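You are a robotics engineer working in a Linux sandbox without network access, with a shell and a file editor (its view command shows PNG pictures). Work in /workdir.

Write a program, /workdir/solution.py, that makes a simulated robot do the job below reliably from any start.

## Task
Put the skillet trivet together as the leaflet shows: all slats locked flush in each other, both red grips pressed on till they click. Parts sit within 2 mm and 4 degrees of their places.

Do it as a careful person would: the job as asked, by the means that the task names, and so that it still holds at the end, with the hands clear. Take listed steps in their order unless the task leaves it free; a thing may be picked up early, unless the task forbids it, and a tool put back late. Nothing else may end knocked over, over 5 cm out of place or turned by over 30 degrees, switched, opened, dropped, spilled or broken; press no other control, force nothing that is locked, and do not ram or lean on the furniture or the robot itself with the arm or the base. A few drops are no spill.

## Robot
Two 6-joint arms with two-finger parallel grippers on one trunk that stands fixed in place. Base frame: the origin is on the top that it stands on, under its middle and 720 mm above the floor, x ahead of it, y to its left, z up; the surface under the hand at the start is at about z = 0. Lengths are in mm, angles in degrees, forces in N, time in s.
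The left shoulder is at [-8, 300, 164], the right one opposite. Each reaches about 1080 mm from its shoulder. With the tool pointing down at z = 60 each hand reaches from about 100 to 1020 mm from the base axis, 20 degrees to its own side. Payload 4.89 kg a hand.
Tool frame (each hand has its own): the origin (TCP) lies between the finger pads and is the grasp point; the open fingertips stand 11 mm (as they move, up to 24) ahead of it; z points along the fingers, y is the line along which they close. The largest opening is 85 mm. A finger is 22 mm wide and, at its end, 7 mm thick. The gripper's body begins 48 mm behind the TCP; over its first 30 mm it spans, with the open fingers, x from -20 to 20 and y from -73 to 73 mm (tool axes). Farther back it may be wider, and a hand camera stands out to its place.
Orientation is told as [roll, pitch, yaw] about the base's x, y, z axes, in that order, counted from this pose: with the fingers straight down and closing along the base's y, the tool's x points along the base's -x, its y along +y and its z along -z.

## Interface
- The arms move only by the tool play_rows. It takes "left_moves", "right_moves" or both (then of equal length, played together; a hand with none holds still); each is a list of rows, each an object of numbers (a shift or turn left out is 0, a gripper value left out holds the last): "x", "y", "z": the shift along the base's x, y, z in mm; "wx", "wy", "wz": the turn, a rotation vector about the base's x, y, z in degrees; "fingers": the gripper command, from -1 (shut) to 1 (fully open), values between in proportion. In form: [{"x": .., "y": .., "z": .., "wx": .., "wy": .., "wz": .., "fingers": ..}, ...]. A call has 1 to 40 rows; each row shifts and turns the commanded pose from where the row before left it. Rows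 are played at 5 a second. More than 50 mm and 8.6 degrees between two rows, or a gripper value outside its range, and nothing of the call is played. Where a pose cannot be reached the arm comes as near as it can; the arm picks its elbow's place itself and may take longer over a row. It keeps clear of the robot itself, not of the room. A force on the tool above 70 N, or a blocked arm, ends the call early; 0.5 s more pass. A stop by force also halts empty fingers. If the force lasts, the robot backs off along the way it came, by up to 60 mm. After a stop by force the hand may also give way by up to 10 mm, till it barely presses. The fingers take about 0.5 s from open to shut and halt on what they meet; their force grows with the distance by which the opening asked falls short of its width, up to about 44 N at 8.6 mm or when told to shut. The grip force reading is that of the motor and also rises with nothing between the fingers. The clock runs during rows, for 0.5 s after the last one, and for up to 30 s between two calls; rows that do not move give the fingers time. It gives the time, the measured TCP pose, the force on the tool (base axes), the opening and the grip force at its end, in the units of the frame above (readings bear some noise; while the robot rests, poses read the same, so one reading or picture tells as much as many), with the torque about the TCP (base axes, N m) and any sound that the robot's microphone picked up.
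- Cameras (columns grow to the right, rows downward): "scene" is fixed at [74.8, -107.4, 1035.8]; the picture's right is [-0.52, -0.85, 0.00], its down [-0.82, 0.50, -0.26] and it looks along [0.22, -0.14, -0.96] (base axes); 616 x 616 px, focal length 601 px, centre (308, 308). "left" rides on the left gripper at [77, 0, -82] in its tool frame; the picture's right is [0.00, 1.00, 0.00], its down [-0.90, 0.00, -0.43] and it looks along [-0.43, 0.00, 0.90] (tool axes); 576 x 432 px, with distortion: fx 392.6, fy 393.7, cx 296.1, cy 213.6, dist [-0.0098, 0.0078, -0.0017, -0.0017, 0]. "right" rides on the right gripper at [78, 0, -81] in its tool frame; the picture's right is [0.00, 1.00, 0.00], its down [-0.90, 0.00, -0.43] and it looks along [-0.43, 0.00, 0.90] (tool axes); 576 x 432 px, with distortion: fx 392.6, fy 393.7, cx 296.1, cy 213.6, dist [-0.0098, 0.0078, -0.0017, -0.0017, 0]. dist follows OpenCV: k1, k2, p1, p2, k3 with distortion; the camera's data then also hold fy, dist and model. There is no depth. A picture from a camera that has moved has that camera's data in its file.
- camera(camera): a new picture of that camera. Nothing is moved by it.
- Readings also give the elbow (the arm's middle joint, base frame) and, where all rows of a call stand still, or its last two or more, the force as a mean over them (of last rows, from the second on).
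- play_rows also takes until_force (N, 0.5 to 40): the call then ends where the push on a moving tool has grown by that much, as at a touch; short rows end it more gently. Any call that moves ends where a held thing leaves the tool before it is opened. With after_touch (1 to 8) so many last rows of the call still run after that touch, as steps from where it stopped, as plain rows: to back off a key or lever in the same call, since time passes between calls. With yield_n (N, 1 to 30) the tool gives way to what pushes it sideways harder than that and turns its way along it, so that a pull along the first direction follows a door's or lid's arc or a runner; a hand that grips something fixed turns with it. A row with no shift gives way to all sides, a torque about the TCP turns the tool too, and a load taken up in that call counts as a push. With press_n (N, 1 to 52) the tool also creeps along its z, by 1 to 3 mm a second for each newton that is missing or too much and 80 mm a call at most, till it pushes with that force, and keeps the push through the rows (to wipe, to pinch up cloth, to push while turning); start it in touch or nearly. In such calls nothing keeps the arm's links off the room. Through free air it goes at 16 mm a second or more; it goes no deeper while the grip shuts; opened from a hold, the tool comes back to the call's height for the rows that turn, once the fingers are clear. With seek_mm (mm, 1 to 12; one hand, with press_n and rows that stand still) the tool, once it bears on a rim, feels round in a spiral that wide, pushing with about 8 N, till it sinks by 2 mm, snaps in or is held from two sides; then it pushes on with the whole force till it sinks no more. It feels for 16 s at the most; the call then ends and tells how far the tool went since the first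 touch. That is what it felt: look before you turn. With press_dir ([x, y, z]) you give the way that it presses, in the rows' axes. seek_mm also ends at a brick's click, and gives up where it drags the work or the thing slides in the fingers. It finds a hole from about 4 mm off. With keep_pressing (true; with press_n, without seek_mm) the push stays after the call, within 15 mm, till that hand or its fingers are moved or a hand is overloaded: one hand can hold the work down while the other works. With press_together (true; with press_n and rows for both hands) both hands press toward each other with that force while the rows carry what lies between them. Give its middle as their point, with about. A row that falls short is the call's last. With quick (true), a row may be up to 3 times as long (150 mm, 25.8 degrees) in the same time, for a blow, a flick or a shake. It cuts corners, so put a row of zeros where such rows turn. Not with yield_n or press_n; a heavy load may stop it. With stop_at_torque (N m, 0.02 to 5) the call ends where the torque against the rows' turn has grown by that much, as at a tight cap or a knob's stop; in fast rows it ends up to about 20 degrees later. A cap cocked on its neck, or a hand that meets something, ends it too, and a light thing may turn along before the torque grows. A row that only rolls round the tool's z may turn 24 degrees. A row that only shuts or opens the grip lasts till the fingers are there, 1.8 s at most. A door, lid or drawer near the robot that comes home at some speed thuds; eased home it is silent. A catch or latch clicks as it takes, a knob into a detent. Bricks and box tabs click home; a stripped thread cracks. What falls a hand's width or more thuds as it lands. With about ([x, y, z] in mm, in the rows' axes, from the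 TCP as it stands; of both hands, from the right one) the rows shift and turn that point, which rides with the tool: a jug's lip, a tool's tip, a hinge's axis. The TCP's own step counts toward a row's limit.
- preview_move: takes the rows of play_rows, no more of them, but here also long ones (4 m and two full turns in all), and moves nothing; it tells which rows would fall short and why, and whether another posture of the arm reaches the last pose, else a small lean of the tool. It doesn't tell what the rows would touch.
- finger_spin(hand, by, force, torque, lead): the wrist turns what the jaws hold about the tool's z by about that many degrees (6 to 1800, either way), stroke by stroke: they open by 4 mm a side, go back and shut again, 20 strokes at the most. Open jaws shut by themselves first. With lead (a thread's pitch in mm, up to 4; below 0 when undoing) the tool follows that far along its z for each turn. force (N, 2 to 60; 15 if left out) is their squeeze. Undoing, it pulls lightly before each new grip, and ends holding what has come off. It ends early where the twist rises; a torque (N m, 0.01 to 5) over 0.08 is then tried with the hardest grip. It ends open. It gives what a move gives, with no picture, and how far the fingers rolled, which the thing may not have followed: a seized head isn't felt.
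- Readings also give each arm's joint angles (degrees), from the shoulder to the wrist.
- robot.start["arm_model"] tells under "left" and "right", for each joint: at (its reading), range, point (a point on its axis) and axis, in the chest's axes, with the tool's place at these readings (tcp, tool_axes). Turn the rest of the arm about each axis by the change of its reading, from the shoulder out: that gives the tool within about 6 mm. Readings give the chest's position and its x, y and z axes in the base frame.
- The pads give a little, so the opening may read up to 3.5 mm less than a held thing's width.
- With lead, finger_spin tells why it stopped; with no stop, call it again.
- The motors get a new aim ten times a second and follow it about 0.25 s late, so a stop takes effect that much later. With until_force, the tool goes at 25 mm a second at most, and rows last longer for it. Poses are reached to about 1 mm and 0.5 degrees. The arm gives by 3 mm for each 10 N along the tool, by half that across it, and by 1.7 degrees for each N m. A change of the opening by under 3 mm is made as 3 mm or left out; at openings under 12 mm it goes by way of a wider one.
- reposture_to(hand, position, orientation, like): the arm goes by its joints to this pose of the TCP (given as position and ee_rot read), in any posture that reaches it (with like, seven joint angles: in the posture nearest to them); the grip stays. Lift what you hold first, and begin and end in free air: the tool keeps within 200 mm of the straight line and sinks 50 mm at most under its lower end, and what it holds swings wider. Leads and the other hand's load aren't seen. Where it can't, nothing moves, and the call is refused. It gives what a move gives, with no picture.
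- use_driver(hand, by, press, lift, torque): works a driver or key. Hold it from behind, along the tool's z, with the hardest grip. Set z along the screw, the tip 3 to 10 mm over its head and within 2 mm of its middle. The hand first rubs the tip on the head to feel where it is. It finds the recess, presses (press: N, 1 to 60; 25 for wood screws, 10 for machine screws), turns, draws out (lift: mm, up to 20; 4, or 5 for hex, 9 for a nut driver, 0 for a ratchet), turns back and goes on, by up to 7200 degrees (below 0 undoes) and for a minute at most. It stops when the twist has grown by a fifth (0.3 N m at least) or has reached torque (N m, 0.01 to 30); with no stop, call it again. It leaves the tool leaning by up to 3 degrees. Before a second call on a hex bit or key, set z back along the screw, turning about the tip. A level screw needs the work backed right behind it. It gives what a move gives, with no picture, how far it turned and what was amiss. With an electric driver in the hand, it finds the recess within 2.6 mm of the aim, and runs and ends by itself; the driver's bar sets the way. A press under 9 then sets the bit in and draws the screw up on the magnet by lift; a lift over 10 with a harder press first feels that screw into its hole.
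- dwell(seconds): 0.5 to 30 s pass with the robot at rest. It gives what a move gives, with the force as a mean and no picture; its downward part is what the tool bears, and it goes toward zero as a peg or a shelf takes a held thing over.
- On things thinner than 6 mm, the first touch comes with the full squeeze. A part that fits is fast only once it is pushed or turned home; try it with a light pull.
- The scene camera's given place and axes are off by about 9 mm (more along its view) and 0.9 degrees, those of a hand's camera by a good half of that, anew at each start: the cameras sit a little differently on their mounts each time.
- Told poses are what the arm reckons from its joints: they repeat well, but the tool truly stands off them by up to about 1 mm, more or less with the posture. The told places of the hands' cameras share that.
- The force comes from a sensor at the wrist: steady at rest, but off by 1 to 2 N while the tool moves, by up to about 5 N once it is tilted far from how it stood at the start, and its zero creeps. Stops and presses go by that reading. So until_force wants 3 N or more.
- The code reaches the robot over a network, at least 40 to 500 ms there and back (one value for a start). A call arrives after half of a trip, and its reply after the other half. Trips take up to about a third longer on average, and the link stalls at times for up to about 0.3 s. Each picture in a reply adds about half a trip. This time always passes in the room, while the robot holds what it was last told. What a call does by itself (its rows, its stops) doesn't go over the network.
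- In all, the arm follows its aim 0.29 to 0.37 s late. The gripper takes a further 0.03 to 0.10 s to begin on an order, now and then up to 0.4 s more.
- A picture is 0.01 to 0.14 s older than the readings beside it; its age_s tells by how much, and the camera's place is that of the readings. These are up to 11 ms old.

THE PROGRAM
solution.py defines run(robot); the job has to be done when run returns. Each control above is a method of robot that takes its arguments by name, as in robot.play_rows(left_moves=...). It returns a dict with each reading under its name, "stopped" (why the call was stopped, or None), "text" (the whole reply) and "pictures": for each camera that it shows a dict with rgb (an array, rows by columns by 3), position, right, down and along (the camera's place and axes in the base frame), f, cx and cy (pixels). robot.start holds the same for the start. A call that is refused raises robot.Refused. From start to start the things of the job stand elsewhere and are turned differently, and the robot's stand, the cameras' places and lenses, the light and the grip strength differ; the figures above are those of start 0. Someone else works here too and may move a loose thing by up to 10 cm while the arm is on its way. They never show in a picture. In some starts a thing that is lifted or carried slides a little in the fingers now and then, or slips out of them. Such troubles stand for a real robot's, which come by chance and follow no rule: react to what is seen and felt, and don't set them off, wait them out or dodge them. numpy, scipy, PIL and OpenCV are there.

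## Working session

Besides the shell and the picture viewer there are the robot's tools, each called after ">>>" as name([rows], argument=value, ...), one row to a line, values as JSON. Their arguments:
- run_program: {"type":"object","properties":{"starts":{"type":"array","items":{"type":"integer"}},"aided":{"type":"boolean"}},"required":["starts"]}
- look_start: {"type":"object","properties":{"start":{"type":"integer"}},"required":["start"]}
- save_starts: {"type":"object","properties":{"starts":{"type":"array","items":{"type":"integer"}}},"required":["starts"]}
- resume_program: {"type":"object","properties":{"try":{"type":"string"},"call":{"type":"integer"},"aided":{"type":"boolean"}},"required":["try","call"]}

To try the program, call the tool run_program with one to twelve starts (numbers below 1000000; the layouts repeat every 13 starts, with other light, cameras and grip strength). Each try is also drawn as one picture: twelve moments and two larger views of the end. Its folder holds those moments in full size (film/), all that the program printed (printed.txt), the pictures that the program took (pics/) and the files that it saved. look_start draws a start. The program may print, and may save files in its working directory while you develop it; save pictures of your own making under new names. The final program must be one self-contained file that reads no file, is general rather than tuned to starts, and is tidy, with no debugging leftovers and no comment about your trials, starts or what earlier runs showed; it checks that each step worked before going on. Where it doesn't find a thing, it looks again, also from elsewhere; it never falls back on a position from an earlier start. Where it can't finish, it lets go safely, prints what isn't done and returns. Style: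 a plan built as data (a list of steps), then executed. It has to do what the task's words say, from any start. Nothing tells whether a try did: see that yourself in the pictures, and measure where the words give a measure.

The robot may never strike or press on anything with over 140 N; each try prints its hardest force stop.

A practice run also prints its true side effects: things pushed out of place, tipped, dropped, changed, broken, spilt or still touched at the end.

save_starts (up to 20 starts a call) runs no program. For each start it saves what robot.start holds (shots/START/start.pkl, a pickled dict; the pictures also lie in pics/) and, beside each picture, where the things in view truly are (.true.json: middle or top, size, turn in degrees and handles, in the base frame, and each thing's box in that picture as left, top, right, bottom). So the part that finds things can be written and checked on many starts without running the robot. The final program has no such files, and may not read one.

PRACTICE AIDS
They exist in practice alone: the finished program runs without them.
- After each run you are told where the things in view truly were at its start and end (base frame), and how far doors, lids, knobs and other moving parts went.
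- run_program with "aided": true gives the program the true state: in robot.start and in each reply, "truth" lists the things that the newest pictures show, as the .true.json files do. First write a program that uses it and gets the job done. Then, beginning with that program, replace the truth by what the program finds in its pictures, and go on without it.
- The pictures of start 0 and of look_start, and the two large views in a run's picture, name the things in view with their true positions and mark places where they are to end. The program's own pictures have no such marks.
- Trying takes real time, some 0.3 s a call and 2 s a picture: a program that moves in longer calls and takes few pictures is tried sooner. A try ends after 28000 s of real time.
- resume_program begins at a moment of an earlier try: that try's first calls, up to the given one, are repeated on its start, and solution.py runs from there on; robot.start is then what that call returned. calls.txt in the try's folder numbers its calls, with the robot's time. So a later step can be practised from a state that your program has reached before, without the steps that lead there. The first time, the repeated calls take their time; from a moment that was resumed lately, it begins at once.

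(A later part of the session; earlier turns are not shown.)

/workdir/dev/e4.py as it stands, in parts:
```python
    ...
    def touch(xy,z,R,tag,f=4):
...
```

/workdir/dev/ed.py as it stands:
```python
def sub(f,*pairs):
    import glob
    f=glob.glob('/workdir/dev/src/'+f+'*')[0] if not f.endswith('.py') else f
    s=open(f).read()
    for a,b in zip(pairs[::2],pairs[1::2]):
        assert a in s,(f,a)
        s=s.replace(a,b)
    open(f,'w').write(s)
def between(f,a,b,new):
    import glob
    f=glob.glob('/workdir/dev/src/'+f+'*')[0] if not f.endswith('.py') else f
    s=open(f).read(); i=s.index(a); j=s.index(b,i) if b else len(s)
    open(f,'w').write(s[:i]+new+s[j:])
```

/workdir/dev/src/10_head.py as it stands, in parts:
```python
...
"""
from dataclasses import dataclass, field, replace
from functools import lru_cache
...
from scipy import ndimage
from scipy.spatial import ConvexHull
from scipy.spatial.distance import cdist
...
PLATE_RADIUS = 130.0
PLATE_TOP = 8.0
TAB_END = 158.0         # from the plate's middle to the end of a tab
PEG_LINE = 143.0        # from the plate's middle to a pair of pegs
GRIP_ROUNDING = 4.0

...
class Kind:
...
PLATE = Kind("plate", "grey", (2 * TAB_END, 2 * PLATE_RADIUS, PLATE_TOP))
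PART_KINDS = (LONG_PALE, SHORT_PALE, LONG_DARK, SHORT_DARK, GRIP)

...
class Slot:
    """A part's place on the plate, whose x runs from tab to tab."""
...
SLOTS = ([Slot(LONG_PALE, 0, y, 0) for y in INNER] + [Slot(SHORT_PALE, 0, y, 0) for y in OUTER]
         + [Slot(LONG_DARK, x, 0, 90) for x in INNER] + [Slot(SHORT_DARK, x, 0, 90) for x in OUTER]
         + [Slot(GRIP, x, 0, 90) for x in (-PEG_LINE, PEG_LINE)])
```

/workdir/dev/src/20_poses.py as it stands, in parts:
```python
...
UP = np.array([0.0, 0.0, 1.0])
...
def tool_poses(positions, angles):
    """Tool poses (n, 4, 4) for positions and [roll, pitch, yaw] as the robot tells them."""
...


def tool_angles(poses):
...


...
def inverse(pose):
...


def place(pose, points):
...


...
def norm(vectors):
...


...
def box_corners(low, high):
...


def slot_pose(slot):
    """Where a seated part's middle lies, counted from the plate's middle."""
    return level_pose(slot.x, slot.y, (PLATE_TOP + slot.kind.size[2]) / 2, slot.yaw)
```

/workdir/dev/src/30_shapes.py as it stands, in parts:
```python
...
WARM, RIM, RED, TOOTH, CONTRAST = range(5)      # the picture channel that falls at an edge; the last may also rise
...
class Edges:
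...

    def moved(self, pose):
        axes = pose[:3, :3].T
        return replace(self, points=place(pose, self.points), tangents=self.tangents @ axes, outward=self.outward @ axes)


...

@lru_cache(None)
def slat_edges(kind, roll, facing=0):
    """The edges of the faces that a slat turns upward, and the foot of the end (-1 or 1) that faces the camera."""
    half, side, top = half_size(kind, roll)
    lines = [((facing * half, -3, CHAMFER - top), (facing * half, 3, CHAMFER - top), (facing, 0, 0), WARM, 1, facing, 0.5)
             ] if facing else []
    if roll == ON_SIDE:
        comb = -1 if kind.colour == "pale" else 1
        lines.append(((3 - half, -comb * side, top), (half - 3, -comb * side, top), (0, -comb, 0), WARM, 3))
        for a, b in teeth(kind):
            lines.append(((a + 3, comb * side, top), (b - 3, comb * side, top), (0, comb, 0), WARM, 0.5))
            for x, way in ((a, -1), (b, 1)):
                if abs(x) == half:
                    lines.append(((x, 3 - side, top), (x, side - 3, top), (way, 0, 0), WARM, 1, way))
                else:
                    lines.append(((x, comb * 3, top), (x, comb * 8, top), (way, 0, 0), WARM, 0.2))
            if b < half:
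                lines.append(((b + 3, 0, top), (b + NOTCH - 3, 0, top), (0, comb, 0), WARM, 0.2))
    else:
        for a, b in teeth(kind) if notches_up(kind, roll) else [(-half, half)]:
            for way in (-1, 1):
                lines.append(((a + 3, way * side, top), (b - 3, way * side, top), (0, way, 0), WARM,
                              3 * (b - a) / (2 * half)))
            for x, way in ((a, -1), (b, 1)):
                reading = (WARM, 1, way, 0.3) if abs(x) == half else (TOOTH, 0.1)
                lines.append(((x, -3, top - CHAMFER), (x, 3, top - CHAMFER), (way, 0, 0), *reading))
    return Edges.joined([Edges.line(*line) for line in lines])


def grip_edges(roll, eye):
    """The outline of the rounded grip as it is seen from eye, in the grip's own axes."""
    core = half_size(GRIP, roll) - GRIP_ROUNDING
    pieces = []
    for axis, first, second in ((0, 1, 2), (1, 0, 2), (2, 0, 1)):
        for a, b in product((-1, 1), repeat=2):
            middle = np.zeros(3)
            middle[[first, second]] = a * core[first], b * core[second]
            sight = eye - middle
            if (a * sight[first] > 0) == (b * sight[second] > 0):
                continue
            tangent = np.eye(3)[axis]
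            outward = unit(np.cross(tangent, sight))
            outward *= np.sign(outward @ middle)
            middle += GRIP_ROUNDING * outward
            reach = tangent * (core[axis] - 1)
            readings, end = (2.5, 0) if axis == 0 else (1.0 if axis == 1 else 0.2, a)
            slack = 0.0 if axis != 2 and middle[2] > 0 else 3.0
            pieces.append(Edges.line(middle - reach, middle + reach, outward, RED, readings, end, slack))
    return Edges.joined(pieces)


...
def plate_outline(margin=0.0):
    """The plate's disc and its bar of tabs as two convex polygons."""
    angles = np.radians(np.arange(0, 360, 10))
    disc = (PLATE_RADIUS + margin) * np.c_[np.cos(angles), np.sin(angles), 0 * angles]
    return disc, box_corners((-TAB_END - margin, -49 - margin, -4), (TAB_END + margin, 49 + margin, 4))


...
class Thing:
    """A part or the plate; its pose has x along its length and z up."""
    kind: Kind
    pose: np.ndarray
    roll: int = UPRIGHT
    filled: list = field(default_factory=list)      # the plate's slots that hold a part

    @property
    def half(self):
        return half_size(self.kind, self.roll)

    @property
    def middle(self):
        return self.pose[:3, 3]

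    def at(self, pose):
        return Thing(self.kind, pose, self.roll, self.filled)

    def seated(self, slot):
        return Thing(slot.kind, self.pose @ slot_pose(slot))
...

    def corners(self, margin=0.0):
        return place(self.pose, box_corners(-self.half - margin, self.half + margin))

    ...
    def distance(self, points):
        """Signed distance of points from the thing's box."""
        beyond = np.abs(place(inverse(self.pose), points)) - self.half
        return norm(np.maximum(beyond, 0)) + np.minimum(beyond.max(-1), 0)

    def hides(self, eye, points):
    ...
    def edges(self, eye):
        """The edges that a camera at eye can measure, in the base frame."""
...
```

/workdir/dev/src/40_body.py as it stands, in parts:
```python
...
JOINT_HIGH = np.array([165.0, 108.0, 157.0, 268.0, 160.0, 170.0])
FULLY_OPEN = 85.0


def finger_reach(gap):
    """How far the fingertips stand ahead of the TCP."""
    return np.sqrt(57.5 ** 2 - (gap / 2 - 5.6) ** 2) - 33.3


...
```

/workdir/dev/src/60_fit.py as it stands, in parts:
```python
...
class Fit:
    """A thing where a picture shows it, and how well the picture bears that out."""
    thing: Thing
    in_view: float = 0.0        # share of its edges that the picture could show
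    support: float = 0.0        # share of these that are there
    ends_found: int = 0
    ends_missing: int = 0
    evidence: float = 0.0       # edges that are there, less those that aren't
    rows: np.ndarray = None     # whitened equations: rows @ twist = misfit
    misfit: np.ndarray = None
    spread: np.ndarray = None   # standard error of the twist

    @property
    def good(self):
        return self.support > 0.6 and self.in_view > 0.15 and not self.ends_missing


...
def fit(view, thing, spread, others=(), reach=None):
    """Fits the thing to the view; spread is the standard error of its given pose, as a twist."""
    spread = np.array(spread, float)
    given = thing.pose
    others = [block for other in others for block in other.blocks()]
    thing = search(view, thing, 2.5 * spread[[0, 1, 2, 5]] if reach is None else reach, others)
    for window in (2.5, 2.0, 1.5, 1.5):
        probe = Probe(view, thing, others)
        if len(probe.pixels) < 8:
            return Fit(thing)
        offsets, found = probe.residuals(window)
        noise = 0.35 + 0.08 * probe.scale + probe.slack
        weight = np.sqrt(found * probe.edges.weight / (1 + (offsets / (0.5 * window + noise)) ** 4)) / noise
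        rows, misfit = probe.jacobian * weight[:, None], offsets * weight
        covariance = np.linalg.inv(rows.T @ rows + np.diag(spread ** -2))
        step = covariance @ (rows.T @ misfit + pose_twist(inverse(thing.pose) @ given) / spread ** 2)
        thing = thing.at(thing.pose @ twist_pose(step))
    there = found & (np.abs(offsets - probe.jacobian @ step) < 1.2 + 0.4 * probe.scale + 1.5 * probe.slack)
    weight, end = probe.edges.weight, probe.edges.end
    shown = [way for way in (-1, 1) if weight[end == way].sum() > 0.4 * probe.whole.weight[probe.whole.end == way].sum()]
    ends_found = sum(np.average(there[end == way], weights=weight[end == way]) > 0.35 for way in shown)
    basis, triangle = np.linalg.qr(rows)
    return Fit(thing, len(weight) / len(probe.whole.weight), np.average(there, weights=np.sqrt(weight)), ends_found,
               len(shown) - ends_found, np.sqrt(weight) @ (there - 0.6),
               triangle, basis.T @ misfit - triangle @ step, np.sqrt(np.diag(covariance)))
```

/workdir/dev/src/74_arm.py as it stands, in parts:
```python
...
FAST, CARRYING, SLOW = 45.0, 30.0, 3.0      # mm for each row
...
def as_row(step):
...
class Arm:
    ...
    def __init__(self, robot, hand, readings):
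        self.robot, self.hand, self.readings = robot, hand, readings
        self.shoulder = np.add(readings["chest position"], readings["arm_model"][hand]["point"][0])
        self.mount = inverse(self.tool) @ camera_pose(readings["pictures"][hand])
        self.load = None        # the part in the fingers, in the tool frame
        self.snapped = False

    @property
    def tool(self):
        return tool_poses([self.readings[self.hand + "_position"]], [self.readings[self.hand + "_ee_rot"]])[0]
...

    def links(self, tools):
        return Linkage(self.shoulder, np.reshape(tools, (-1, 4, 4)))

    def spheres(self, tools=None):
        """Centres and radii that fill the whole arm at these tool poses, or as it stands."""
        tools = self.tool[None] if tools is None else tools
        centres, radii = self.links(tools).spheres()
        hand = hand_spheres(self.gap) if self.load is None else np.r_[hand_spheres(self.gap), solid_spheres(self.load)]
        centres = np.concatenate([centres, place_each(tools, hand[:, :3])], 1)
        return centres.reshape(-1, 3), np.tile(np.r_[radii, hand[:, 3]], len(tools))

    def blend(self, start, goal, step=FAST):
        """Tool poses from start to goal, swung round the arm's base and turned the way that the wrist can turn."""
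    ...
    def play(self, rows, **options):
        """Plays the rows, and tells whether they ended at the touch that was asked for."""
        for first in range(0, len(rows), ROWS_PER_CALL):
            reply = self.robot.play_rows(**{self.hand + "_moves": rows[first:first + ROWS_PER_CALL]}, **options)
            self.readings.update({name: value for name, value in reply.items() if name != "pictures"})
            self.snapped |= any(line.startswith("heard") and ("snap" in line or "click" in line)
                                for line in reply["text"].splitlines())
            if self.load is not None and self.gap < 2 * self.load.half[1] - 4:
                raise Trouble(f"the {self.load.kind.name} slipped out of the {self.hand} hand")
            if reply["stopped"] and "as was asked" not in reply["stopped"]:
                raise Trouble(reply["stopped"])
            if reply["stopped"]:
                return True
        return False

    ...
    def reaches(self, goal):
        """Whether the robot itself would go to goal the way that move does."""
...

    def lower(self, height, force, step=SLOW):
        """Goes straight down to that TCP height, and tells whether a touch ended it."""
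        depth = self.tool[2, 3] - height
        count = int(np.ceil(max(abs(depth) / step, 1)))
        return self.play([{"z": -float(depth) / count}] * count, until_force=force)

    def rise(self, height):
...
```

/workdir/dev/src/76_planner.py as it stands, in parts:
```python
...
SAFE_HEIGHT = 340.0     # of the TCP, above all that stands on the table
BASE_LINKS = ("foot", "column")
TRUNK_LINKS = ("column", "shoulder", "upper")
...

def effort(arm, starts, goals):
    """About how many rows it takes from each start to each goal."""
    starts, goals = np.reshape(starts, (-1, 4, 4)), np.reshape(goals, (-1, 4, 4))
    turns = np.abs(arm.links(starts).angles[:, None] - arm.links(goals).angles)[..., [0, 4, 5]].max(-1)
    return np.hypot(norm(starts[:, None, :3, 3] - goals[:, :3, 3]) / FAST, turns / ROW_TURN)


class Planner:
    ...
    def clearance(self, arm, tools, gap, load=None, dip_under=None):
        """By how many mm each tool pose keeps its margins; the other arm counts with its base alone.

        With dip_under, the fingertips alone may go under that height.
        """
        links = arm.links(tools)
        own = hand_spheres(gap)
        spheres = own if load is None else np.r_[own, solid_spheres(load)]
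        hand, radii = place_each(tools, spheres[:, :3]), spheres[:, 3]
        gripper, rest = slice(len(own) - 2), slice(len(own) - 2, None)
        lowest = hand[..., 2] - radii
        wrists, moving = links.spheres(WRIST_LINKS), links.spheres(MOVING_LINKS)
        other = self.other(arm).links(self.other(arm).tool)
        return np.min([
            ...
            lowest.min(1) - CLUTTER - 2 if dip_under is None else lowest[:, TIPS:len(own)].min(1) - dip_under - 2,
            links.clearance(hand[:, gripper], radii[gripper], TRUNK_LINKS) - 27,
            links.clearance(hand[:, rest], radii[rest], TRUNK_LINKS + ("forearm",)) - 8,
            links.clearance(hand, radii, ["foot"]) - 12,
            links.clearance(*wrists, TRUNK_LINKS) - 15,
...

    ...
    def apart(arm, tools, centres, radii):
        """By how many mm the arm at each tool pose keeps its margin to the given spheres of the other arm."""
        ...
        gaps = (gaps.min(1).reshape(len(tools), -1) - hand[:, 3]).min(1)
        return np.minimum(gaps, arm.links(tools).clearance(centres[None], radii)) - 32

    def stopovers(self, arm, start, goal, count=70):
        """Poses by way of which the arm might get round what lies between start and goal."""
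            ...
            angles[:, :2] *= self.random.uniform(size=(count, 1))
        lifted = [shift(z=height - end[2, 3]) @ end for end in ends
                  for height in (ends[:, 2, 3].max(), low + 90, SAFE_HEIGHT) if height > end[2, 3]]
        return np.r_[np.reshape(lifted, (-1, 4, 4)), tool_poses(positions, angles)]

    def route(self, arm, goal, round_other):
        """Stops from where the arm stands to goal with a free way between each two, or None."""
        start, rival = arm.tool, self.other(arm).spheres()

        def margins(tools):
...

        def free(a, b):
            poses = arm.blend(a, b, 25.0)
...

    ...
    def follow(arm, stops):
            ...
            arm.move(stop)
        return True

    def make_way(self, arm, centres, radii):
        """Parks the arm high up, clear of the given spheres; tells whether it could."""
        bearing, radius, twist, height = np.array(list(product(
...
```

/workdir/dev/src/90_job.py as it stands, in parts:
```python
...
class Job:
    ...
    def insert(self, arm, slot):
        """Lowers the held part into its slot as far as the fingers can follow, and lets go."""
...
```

View /workdir/start0/pics/000_scene.png

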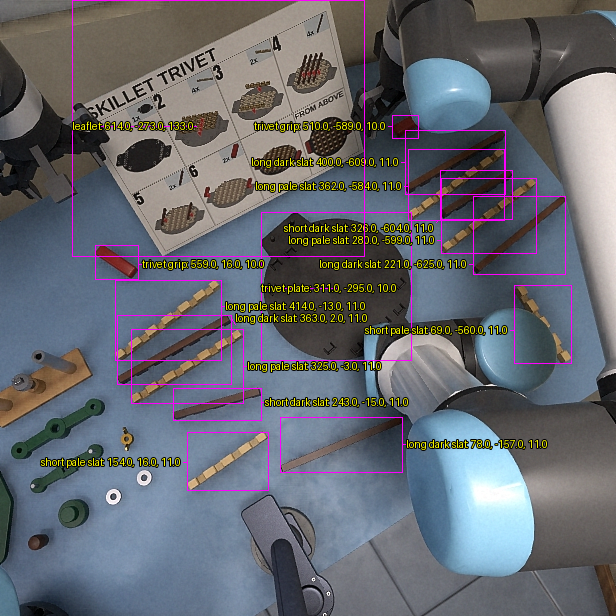

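```bash
cd /workdir && cp -r dev/src /tmp/src_v012 && cat > /tmp/e1.py <<'EOF'
exec(open('/workdir/dev/ed.py').read())
sub('10','from dataclasses import','from collections import deque\nfrom dataclasses import',
 'from scipy.spatial import ConvexHull','from scipy.sparse.csgraph import dijkstra\nfrom scipy.spatial import ConvexHull',
 'PEG_LINE = 143.0 ','TAB_SIDE = 49.0\nPEG_LINE = 143.0 ',
 'GRIP_ROUNDING = 4.0','PEG_SIDE = 25.0\nGRIP_ROUNDING = 4.0',
 'PART_KINDS = ','SEAT = Kind("seat for the end of a pale slat", "grey", (16.0, 20.0, 10.0))\nPEG = Kind("peg", "grey", (7.0, 7.0, 11.0))\nPART_KINDS = ')
sub('20','def slot_pose(slot):','''def box_distance(beyond):
    """Signed distance from a box, given how far a point lies beyond its faces along each axis."""
    return norm(np.maximum(beyond, 0)) + np.minimum(beyond.max(-1), 0)


def slot_pose(slot):''')
sub('30','''    return disc, box_corners((-TAB_END - margin, -49 - margin, -4), (TAB_END + margin, 49 + margin, 4))''',
'''    bar = np.array([TAB_END + margin, TAB_SIDE + margin, PLATE_TOP / 2])
    return disc, box_corners(-bar, bar)''',
'''        """Signed distance of points from the thing's box."""
        beyond = np.abs(place(inverse(self.pose), points)) - self.half
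        return norm(np.maximum(beyond, 0)) + np.minimum(beyond.max(-1), 0)
''','''        """Signed distance of points from a part's box, or from the plate's disc and tabs."""
        own = np.abs(place(inverse(self.pose), points))
        if self.kind != PLATE:
            return box_distance(own - self.half)
        disc = np.stack([norm(own[..., :2]) - PLATE_RADIUS, own[..., 2] - self.half[2]], -1)
        return np.minimum(box_distance(disc), box_distance(own - (TAB_END, TAB_SIDE, self.half[2])))
''',
'''    def corners(self, margin=0.0):''','''    def solids(self):
        """All of the thing that a finger may meet."""
        if self.kind != PLATE:
            return [self]
        studs = [Slot(SEAT, way * (slot.kind.size[0] / 2 - 4), slot.y, 0)
                 for slot in SLOTS if slot.kind.colour == "pale" for way in (-1, 1)]
        studs += [Slot(PEG, x * PEG_LINE, y * PEG_SIDE, 0) for x, y in product((-1, 1), repeat=2)]
        return [self] + [self.seated(slot) for slot in studs + self.filled]

    def corners(self, margin=0.0):''',
'''slack = 0.0 if axis != 2 and middle[2] > 0 else 3.0''','''slack = (0.6 if axis == 0 else 0.0) if axis != 2 and middle[2] > 0 else 3.0''')
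sub('40','''FULLY_OPEN = 85.0
''','''FULLY_OPEN = 85.0
BASE_LINKS = ("foot", "column")
TRUNK_LINKS = ("column", "shoulder", "upper")
WRIST_LINKS = ("wrist 1", "wrist 2", "wrist 3")
OUTER_LINKS = ("elbow", "forearm") + WRIST_LINKS
MOVING_LINKS = ("shoulder", "upper") + OUTER_LINKS
''')
sub('60','''        return self.support > 0.6 and self.in_view > 0.15 and not self.ends_missing''',
'''        enough = 0.05 if self.thing.kind == PLATE else 0.15
        return self.support > 0.6 and self.in_view > enough and not self.ends_missing''',
'''    basis, triangle = np.linalg.qr(rows)
    return Fit(thing, len(weight) / len(probe.whole.weight), np.average(there, weights=np.sqrt(weight)), ends_found,
               len(shown) - ends_found, np.sqrt(weight) @ (there - 0.6),
               triangle, basis.T @ misfit - triangle @ step, np.sqrt(np.diag(covariance)))''',
'''    support, rim = np.average(there, weights=np.sqrt(weight)), probe.edges.channel == RIM
    if weight[rim].sum() > 1.5:
        support = min(support, there[rim].mean() + 0.15)
    basis, triangle = np.linalg.qr(rows)
    return Fit(thing, len(weight) / len(probe.whole.weight), support, ends_found, len(shown) - ends_found,
               np.sqrt(weight) @ (there - 0.6), triangle, basis.T @ misfit - triangle @ step)''',
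'''    spread: np.ndarray = None   # standard error of the twist
''','')
sub('74','''        self.snapped = False

''','''        self.snapped = False
        self.trail = deque([self.tool], maxlen=12)

''','''    def links(self, tools):''','''    @property
    def dropped(self):
        return self.load is not None and self.gap < 2 * self.load.half[1] - 4

    def links(self, tools):''',
'''    def spheres(self, tools=None):
        """Centres and radii that fill the whole arm at these tool poses, or as it stands."""
        tools = self.tool[None] if tools is None else tools
        centres, radii = self.links(tools).spheres()''','''    def spheres(self, tools=None, names=None):
        """Centres and radii that fill the hand and the named links at these tool poses, or as they stand."""
        tools = self.tool[None] if tools is None else tools
        centres, radii = self.links(tools).spheres(names)''',
'''            if self.load is not None and self.gap < 2 * self.load.half[1] - 4:''','''            if self.dropped:''',
'''    def lower(self, height, force, step=SLOW):
        """Goes straight down to that TCP height, and tells whether a touch ended it."""
        depth = self.tool[2, 3] - height
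        count = int(np.ceil(max(abs(depth) / step, 1)))
        return self.play([{"z": -float(depth) / count}] * count, until_force=force)
''','''    def feel(self, offset, force, step=SLOW):
        """Shifts the tool straight by offset, or till a touch."""
        count = int(np.ceil(max(norm(offset) / step, 1)))
        self.play([as_row(offset / count)] * count, until_force=force)

    def lower(self, height, force, step=SLOW):
        """Goes straight down to that TCP height or till a touch, and tells by how much it fell short."""
        self.feel((height - self.tool[2, 3]) * UP, force, step)
        return self.tool[2, 3] - height
''',
'''        """Plays the rows, and tells whether they ended at the touch that was asked for."""''','''        """Plays the rows, to their end or to the touch that was asked for."""''',
'''                return True
        return False

    def move''','''                break

    def move''')
between('76','BASE_LINKS = ','\n\ndef effort','ARM_MARGIN = 32.0       # between the two arms\n')
sub('76','''        gripper, rest = slice(len(own) - 2), slice(len(own) - 2, None)
''','''        margins = np.r_[np.full(len(own) - 2, 27), 8, 8, np.full(len(spheres) - len(own), 22)]
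''','links.spheres(MOVING_LINKS)','links.spheres(OUTER_LINKS)','wrists, moving =','wrists, outer =','*moving','*outer',
'''            links.clearance(hand[:, gripper], radii[gripper], TRUNK_LINKS) - 27,
            links.clearance(hand[:, rest], radii[rest], TRUNK_LINKS + ("forearm",)) - 8,
''','''            links.clearance(hand, radii + margins, TRUNK_LINKS),
            links.clearance(hand[:, len(own) - 2:], radii[len(own) - 2:], ["forearm"]) - 8,
''',
'arm.links(tools).clearance(centres[None], radii)) - 32','arm.links(tools).clearance(centres[None], radii, MOVING_LINKS)) - ARM_MARGIN',
'return np.r_[np.reshape(lifted, (-1, 4, 4)), tool_poses(positions, angles)]','return np.r_[np.reshape(raised, (-1, 4, 4)), tool_poses(positions, angles), np.array(arm.trail)]',
'        lifted = [shift','        raised = [shift',
'self.other(arm).spheres()\n','self.other(arm).spheres(names=MOVING_LINKS)\n')
between('76','        def free(a, b):',None,'''        @lru_cache(None)
        def free(a, b):
            poses = arm.blend(stops[a], stops[b], 25.0)
            near_end = cdist(poses[:, :3, 3], stops[:2, :3, 3]) < 120
            return (margins(poses) > (near_end * shortfall).min(1) - 2).all()

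        stops = np.array([start, goal])
        shortfall = np.clip(margins(stops), (-np.inf, -8), 0)
        if free(0, 1):
            return stops
        more = self.stopovers(arm, start, goal)
        stops = np.r_[stops, more[margins(more) > 0]]
        climb = np.maximum(stops[:, 2, 3] - stops[:2, 2, 3].min(), 0) / (30 if arm.load is None else 8)
        cost = effort(arm, stops, stops) + climb + 4
        for _ in range(300):
            before = dijkstra(cost, indices=0, return_predecessors=True)[1]
            if before[1] < 0:
                break
            path = [1]
            while path[0]:
                path.insert(0, before[path[0]])
            legs = sorted(zip(path, path[1:]), key=min)
            blocked = next((leg for leg in legs if not free(*leg)), None)
            if blocked is None:
                return stops[path]
            cost[blocked] = cost[blocked[::-1]] = np.inf
        return None

    @staticmethod
    def follow(arm, stops):
        """Goes along the stops for as long as the robot agrees, and tells whether it got to the last."""
        for stop in stops[1:]:
            if not arm.reaches(stop):
                return False
            arm.move(stop)
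            arm.trail.append(stop)
        return True

    def thread(self, arm, goal):
        """Takes the arm to goal round the other one as that stands, and tells whether it could."""
        stops = self.route(arm, goal, round_other=True)
        return stops is not None and self.follow(arm, stops)

    def park(self, arm, other_tools):
        """Parks the arm high up on its own side, clear of the other arm at these poses; tells whether it could."""
        bearing, radius, twist, height = np.array(list(product(
            range(-130, 131, 10), range(300, 701, 80), (-60, 0, 60), SAFE_HEIGHT + np.array([40, 160, 280])))).T
        offset = arm.tool[:2, 3] - arm.shoulder[:2]
        yaw = tool_angles(arm.tool)[2] + bearing - np.degrees(np.arctan2(offset[1], offset[0])) + twist
        rests = tool_poses(np.c_[arm.shoulder[0] + radius * np.cos(np.radians(bearing)),
                                 arm.shoulder[1] + radius * np.sin(np.radians(bearing)), height],
                           np.c_[0 * yaw, 0 * yaw, yaw])
        rests = rests[self.clearance(arm, rests, arm.gap, arm.load) > 0]
        gaps = self.apart(arm, rests, *self.other(arm).spheres(other_tools, MOVING_LINKS))
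        crossing = np.maximum(100 - np.sign(arm.shoulder[1]) * rests[:, 1, 3], 0)
        cost = effort(arm, arm.tool, rests)[0] - np.minimum(gaps, 150) / 15 + rests[:, 2, 3] / 40 + crossing / 12
        return any(self.thread(arm, rest) for rest in rests[gaps > 0][cost[gaps > 0].argsort()][:16:4])

    def part_arms(self):
        """Parks both arms clear of each other."""
        waiting = [arm for arm in self.arms if not self.park(arm, self.other(arm).tool[None])]
        for arm in waiting:
            self.park(arm, self.other(arm).tool[None])

    def make_room(self, arm, tools):
        """Has the other arm keep clear of this one at these poses, and tells whether it does."""
        other = self.other(arm)
        return self.apart(arm, tools, *other.spheres(names=MOVING_LINKS)).min() >= 0 or self.park(other, tools)

    def travel(self, arm, goal, then=()):
        """Takes the arm to goal if there is a way, with room for the poses that come then."""
        stops = self.route(arm, goal, round_other=False)
        if stops is None:
            return False
        target = np.array([goal, *then])
        if self.make_room(arm, np.concatenate([arm.blend(a, b)[1:] for a, b in zip(stops, stops[1:])] + [target])):
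            return self.follow(arm, stops)
        return self.make_room(arm, target) and self.thread(arm, goal)
''')
EOF
python3 /tmp/e1.py && sed -n 1,75p dev/src/76_planner.py && grep -n "\.spread" dev/src/*.py
```

```text
# ---------------------------------------------------------------- ways through the free space

TIPS = 10               # so many of the hand's spheres may dip in between the parts
SAFE_HEIGHT = 340.0     # of the TCP, above all that stands on the table
ARM_MARGIN = 32.0       # between the two arms


def effort(arm, starts, goals):
    """About how many rows it takes from each start to each goal."""
    starts, goals = np.reshape(starts, (-1, 4, 4)), np.reshape(goals, (-1, 4, 4))
    turns = np.abs(arm.links(starts).angles[:, None] - arm.links(goals).angles)[..., [0, 4, 5]].max(-1)
    return np.hypot(norm(starts[:, None, :3, 3] - goals[:, :3, 3]) / FAST, turns / ROW_TURN)


class Planner:
    """Moves either arm clear of the room, of itself and of the other arm."""

    def __init__(self, arms, room):
        self.arms, self.room = arms, room
        self.random = np.random.default_rng(0)

    def other(self, arm):
        return self.arms[1 - self.arms.index(arm)]

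    def clearance(self, arm, tools, gap, load=None, dip_under=None):
        """By how many mm each tool pose keeps its margins; the other arm counts with its base alone.

        With dip_under, the fingertips alone may go under that height.
        """
        links = arm.links(tools)
        own = hand_spheres(gap)
        spheres = own if load is None else np.r_[own, solid_spheres(load)]
        hand, radii = place_each(tools, spheres[:, :3]), spheres[:, 3]
        margins = np.r_[np.full(len(own) - 2, 27), 8, 8, np.full(len(spheres) - len(own), 22)]
        lowest = hand[..., 2] - radii
        wrists, outer = links.spheres(WRIST_LINKS), links.spheres(OUTER_LINKS)
        other = self.other(arm).links(self.other(arm).tool)
        return np.min([
            links.slack,
            lowest.min(1) - CLUTTER - 2 if dip_under is None else lowest[:, TIPS:len(own)].min(1) - dip_under - 2,
            links.clearance(hand, radii + margins, TRUNK_LINKS),
            links.clearance(hand[:, len(own) - 2:], radii[len(own) - 2:], ["forearm"]) - 8,
            links.clearance(hand, radii, ["foot"]) - 12,
            links.clearance(*wrists, TRUNK_LINKS) - 15,
            other.clearance(hand, radii, BASE_LINKS) - 12, other.clearance(*outer, BASE_LINKS) - 35,
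            self.room.headroom(hand, radii) - 4, self.room.headroom(*wrists) - 15,
            self.room.elbow_room(hand, radii) - 10, self.room.elbow_room(*outer) - 10], axis=0)

    @staticmethod
    def apart(arm, tools, centres, radii):
        """By how many mm the arm at each tool pose keeps its margin to the given spheres of the other arm."""
        hand = hand_spheres(arm.gap)[TIPS - 2:]
        hand = hand if arm.load is None else np.r_[hand, solid_spheres(arm.load)]
        gaps = cdist(place_each(tools, hand[:, :3]).reshape(-1, 3), centres) - radii
        gaps = (gaps.min(1).reshape(len(tools), -1) - hand[:, 3]).min(1)
        return np.minimum(gaps, arm.links(tools).clearance(centres[None], radii, MOVING_LINKS)) - ARM_MARGIN

    def stopovers(self, arm, start, goal, count=70):
        """Poses by way of which the arm might get round what lies between start and goal."""
        ends = np.array([start, goal])
        picks = ends[self.random.integers(2, size=count)]
        low = ends[:, 2, 3].min()
        positions = picks[:, :3, 3] + self.random.normal(size=(count, 3)) * self.random.uniform(20, 220, (count, 1))
        positions[:, 2] = self.random.choice([low + 10, low + 10, low + 80, SAFE_HEIGHT], count)
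        angles = tool_angles(picks)
        angles[:, 2] += self.random.normal(0, 45, count)
        if arm.load is None:
            angles[:, :2] *= self.random.uniform(size=(count, 1))
        raised = [shift(z=height - end[2, 3]) @ end for end in ends
                  for height in (ends[:, 2, 3].max(), low + 90, SAFE_HEIGHT) if height > end[2, 3]]
        return np.r_[np.reshape(raised, (-1, 4, 4)), tool_poses(positions, angles), np.array(arm.trail)]

    def route(self, arm, goal, round_other):
        """Stops from where the arm stands to goal with a free way between each two, or None."""
        start, rival = arm.tool, self.other(arm).spheres(names=MOVING_LINKS)
```

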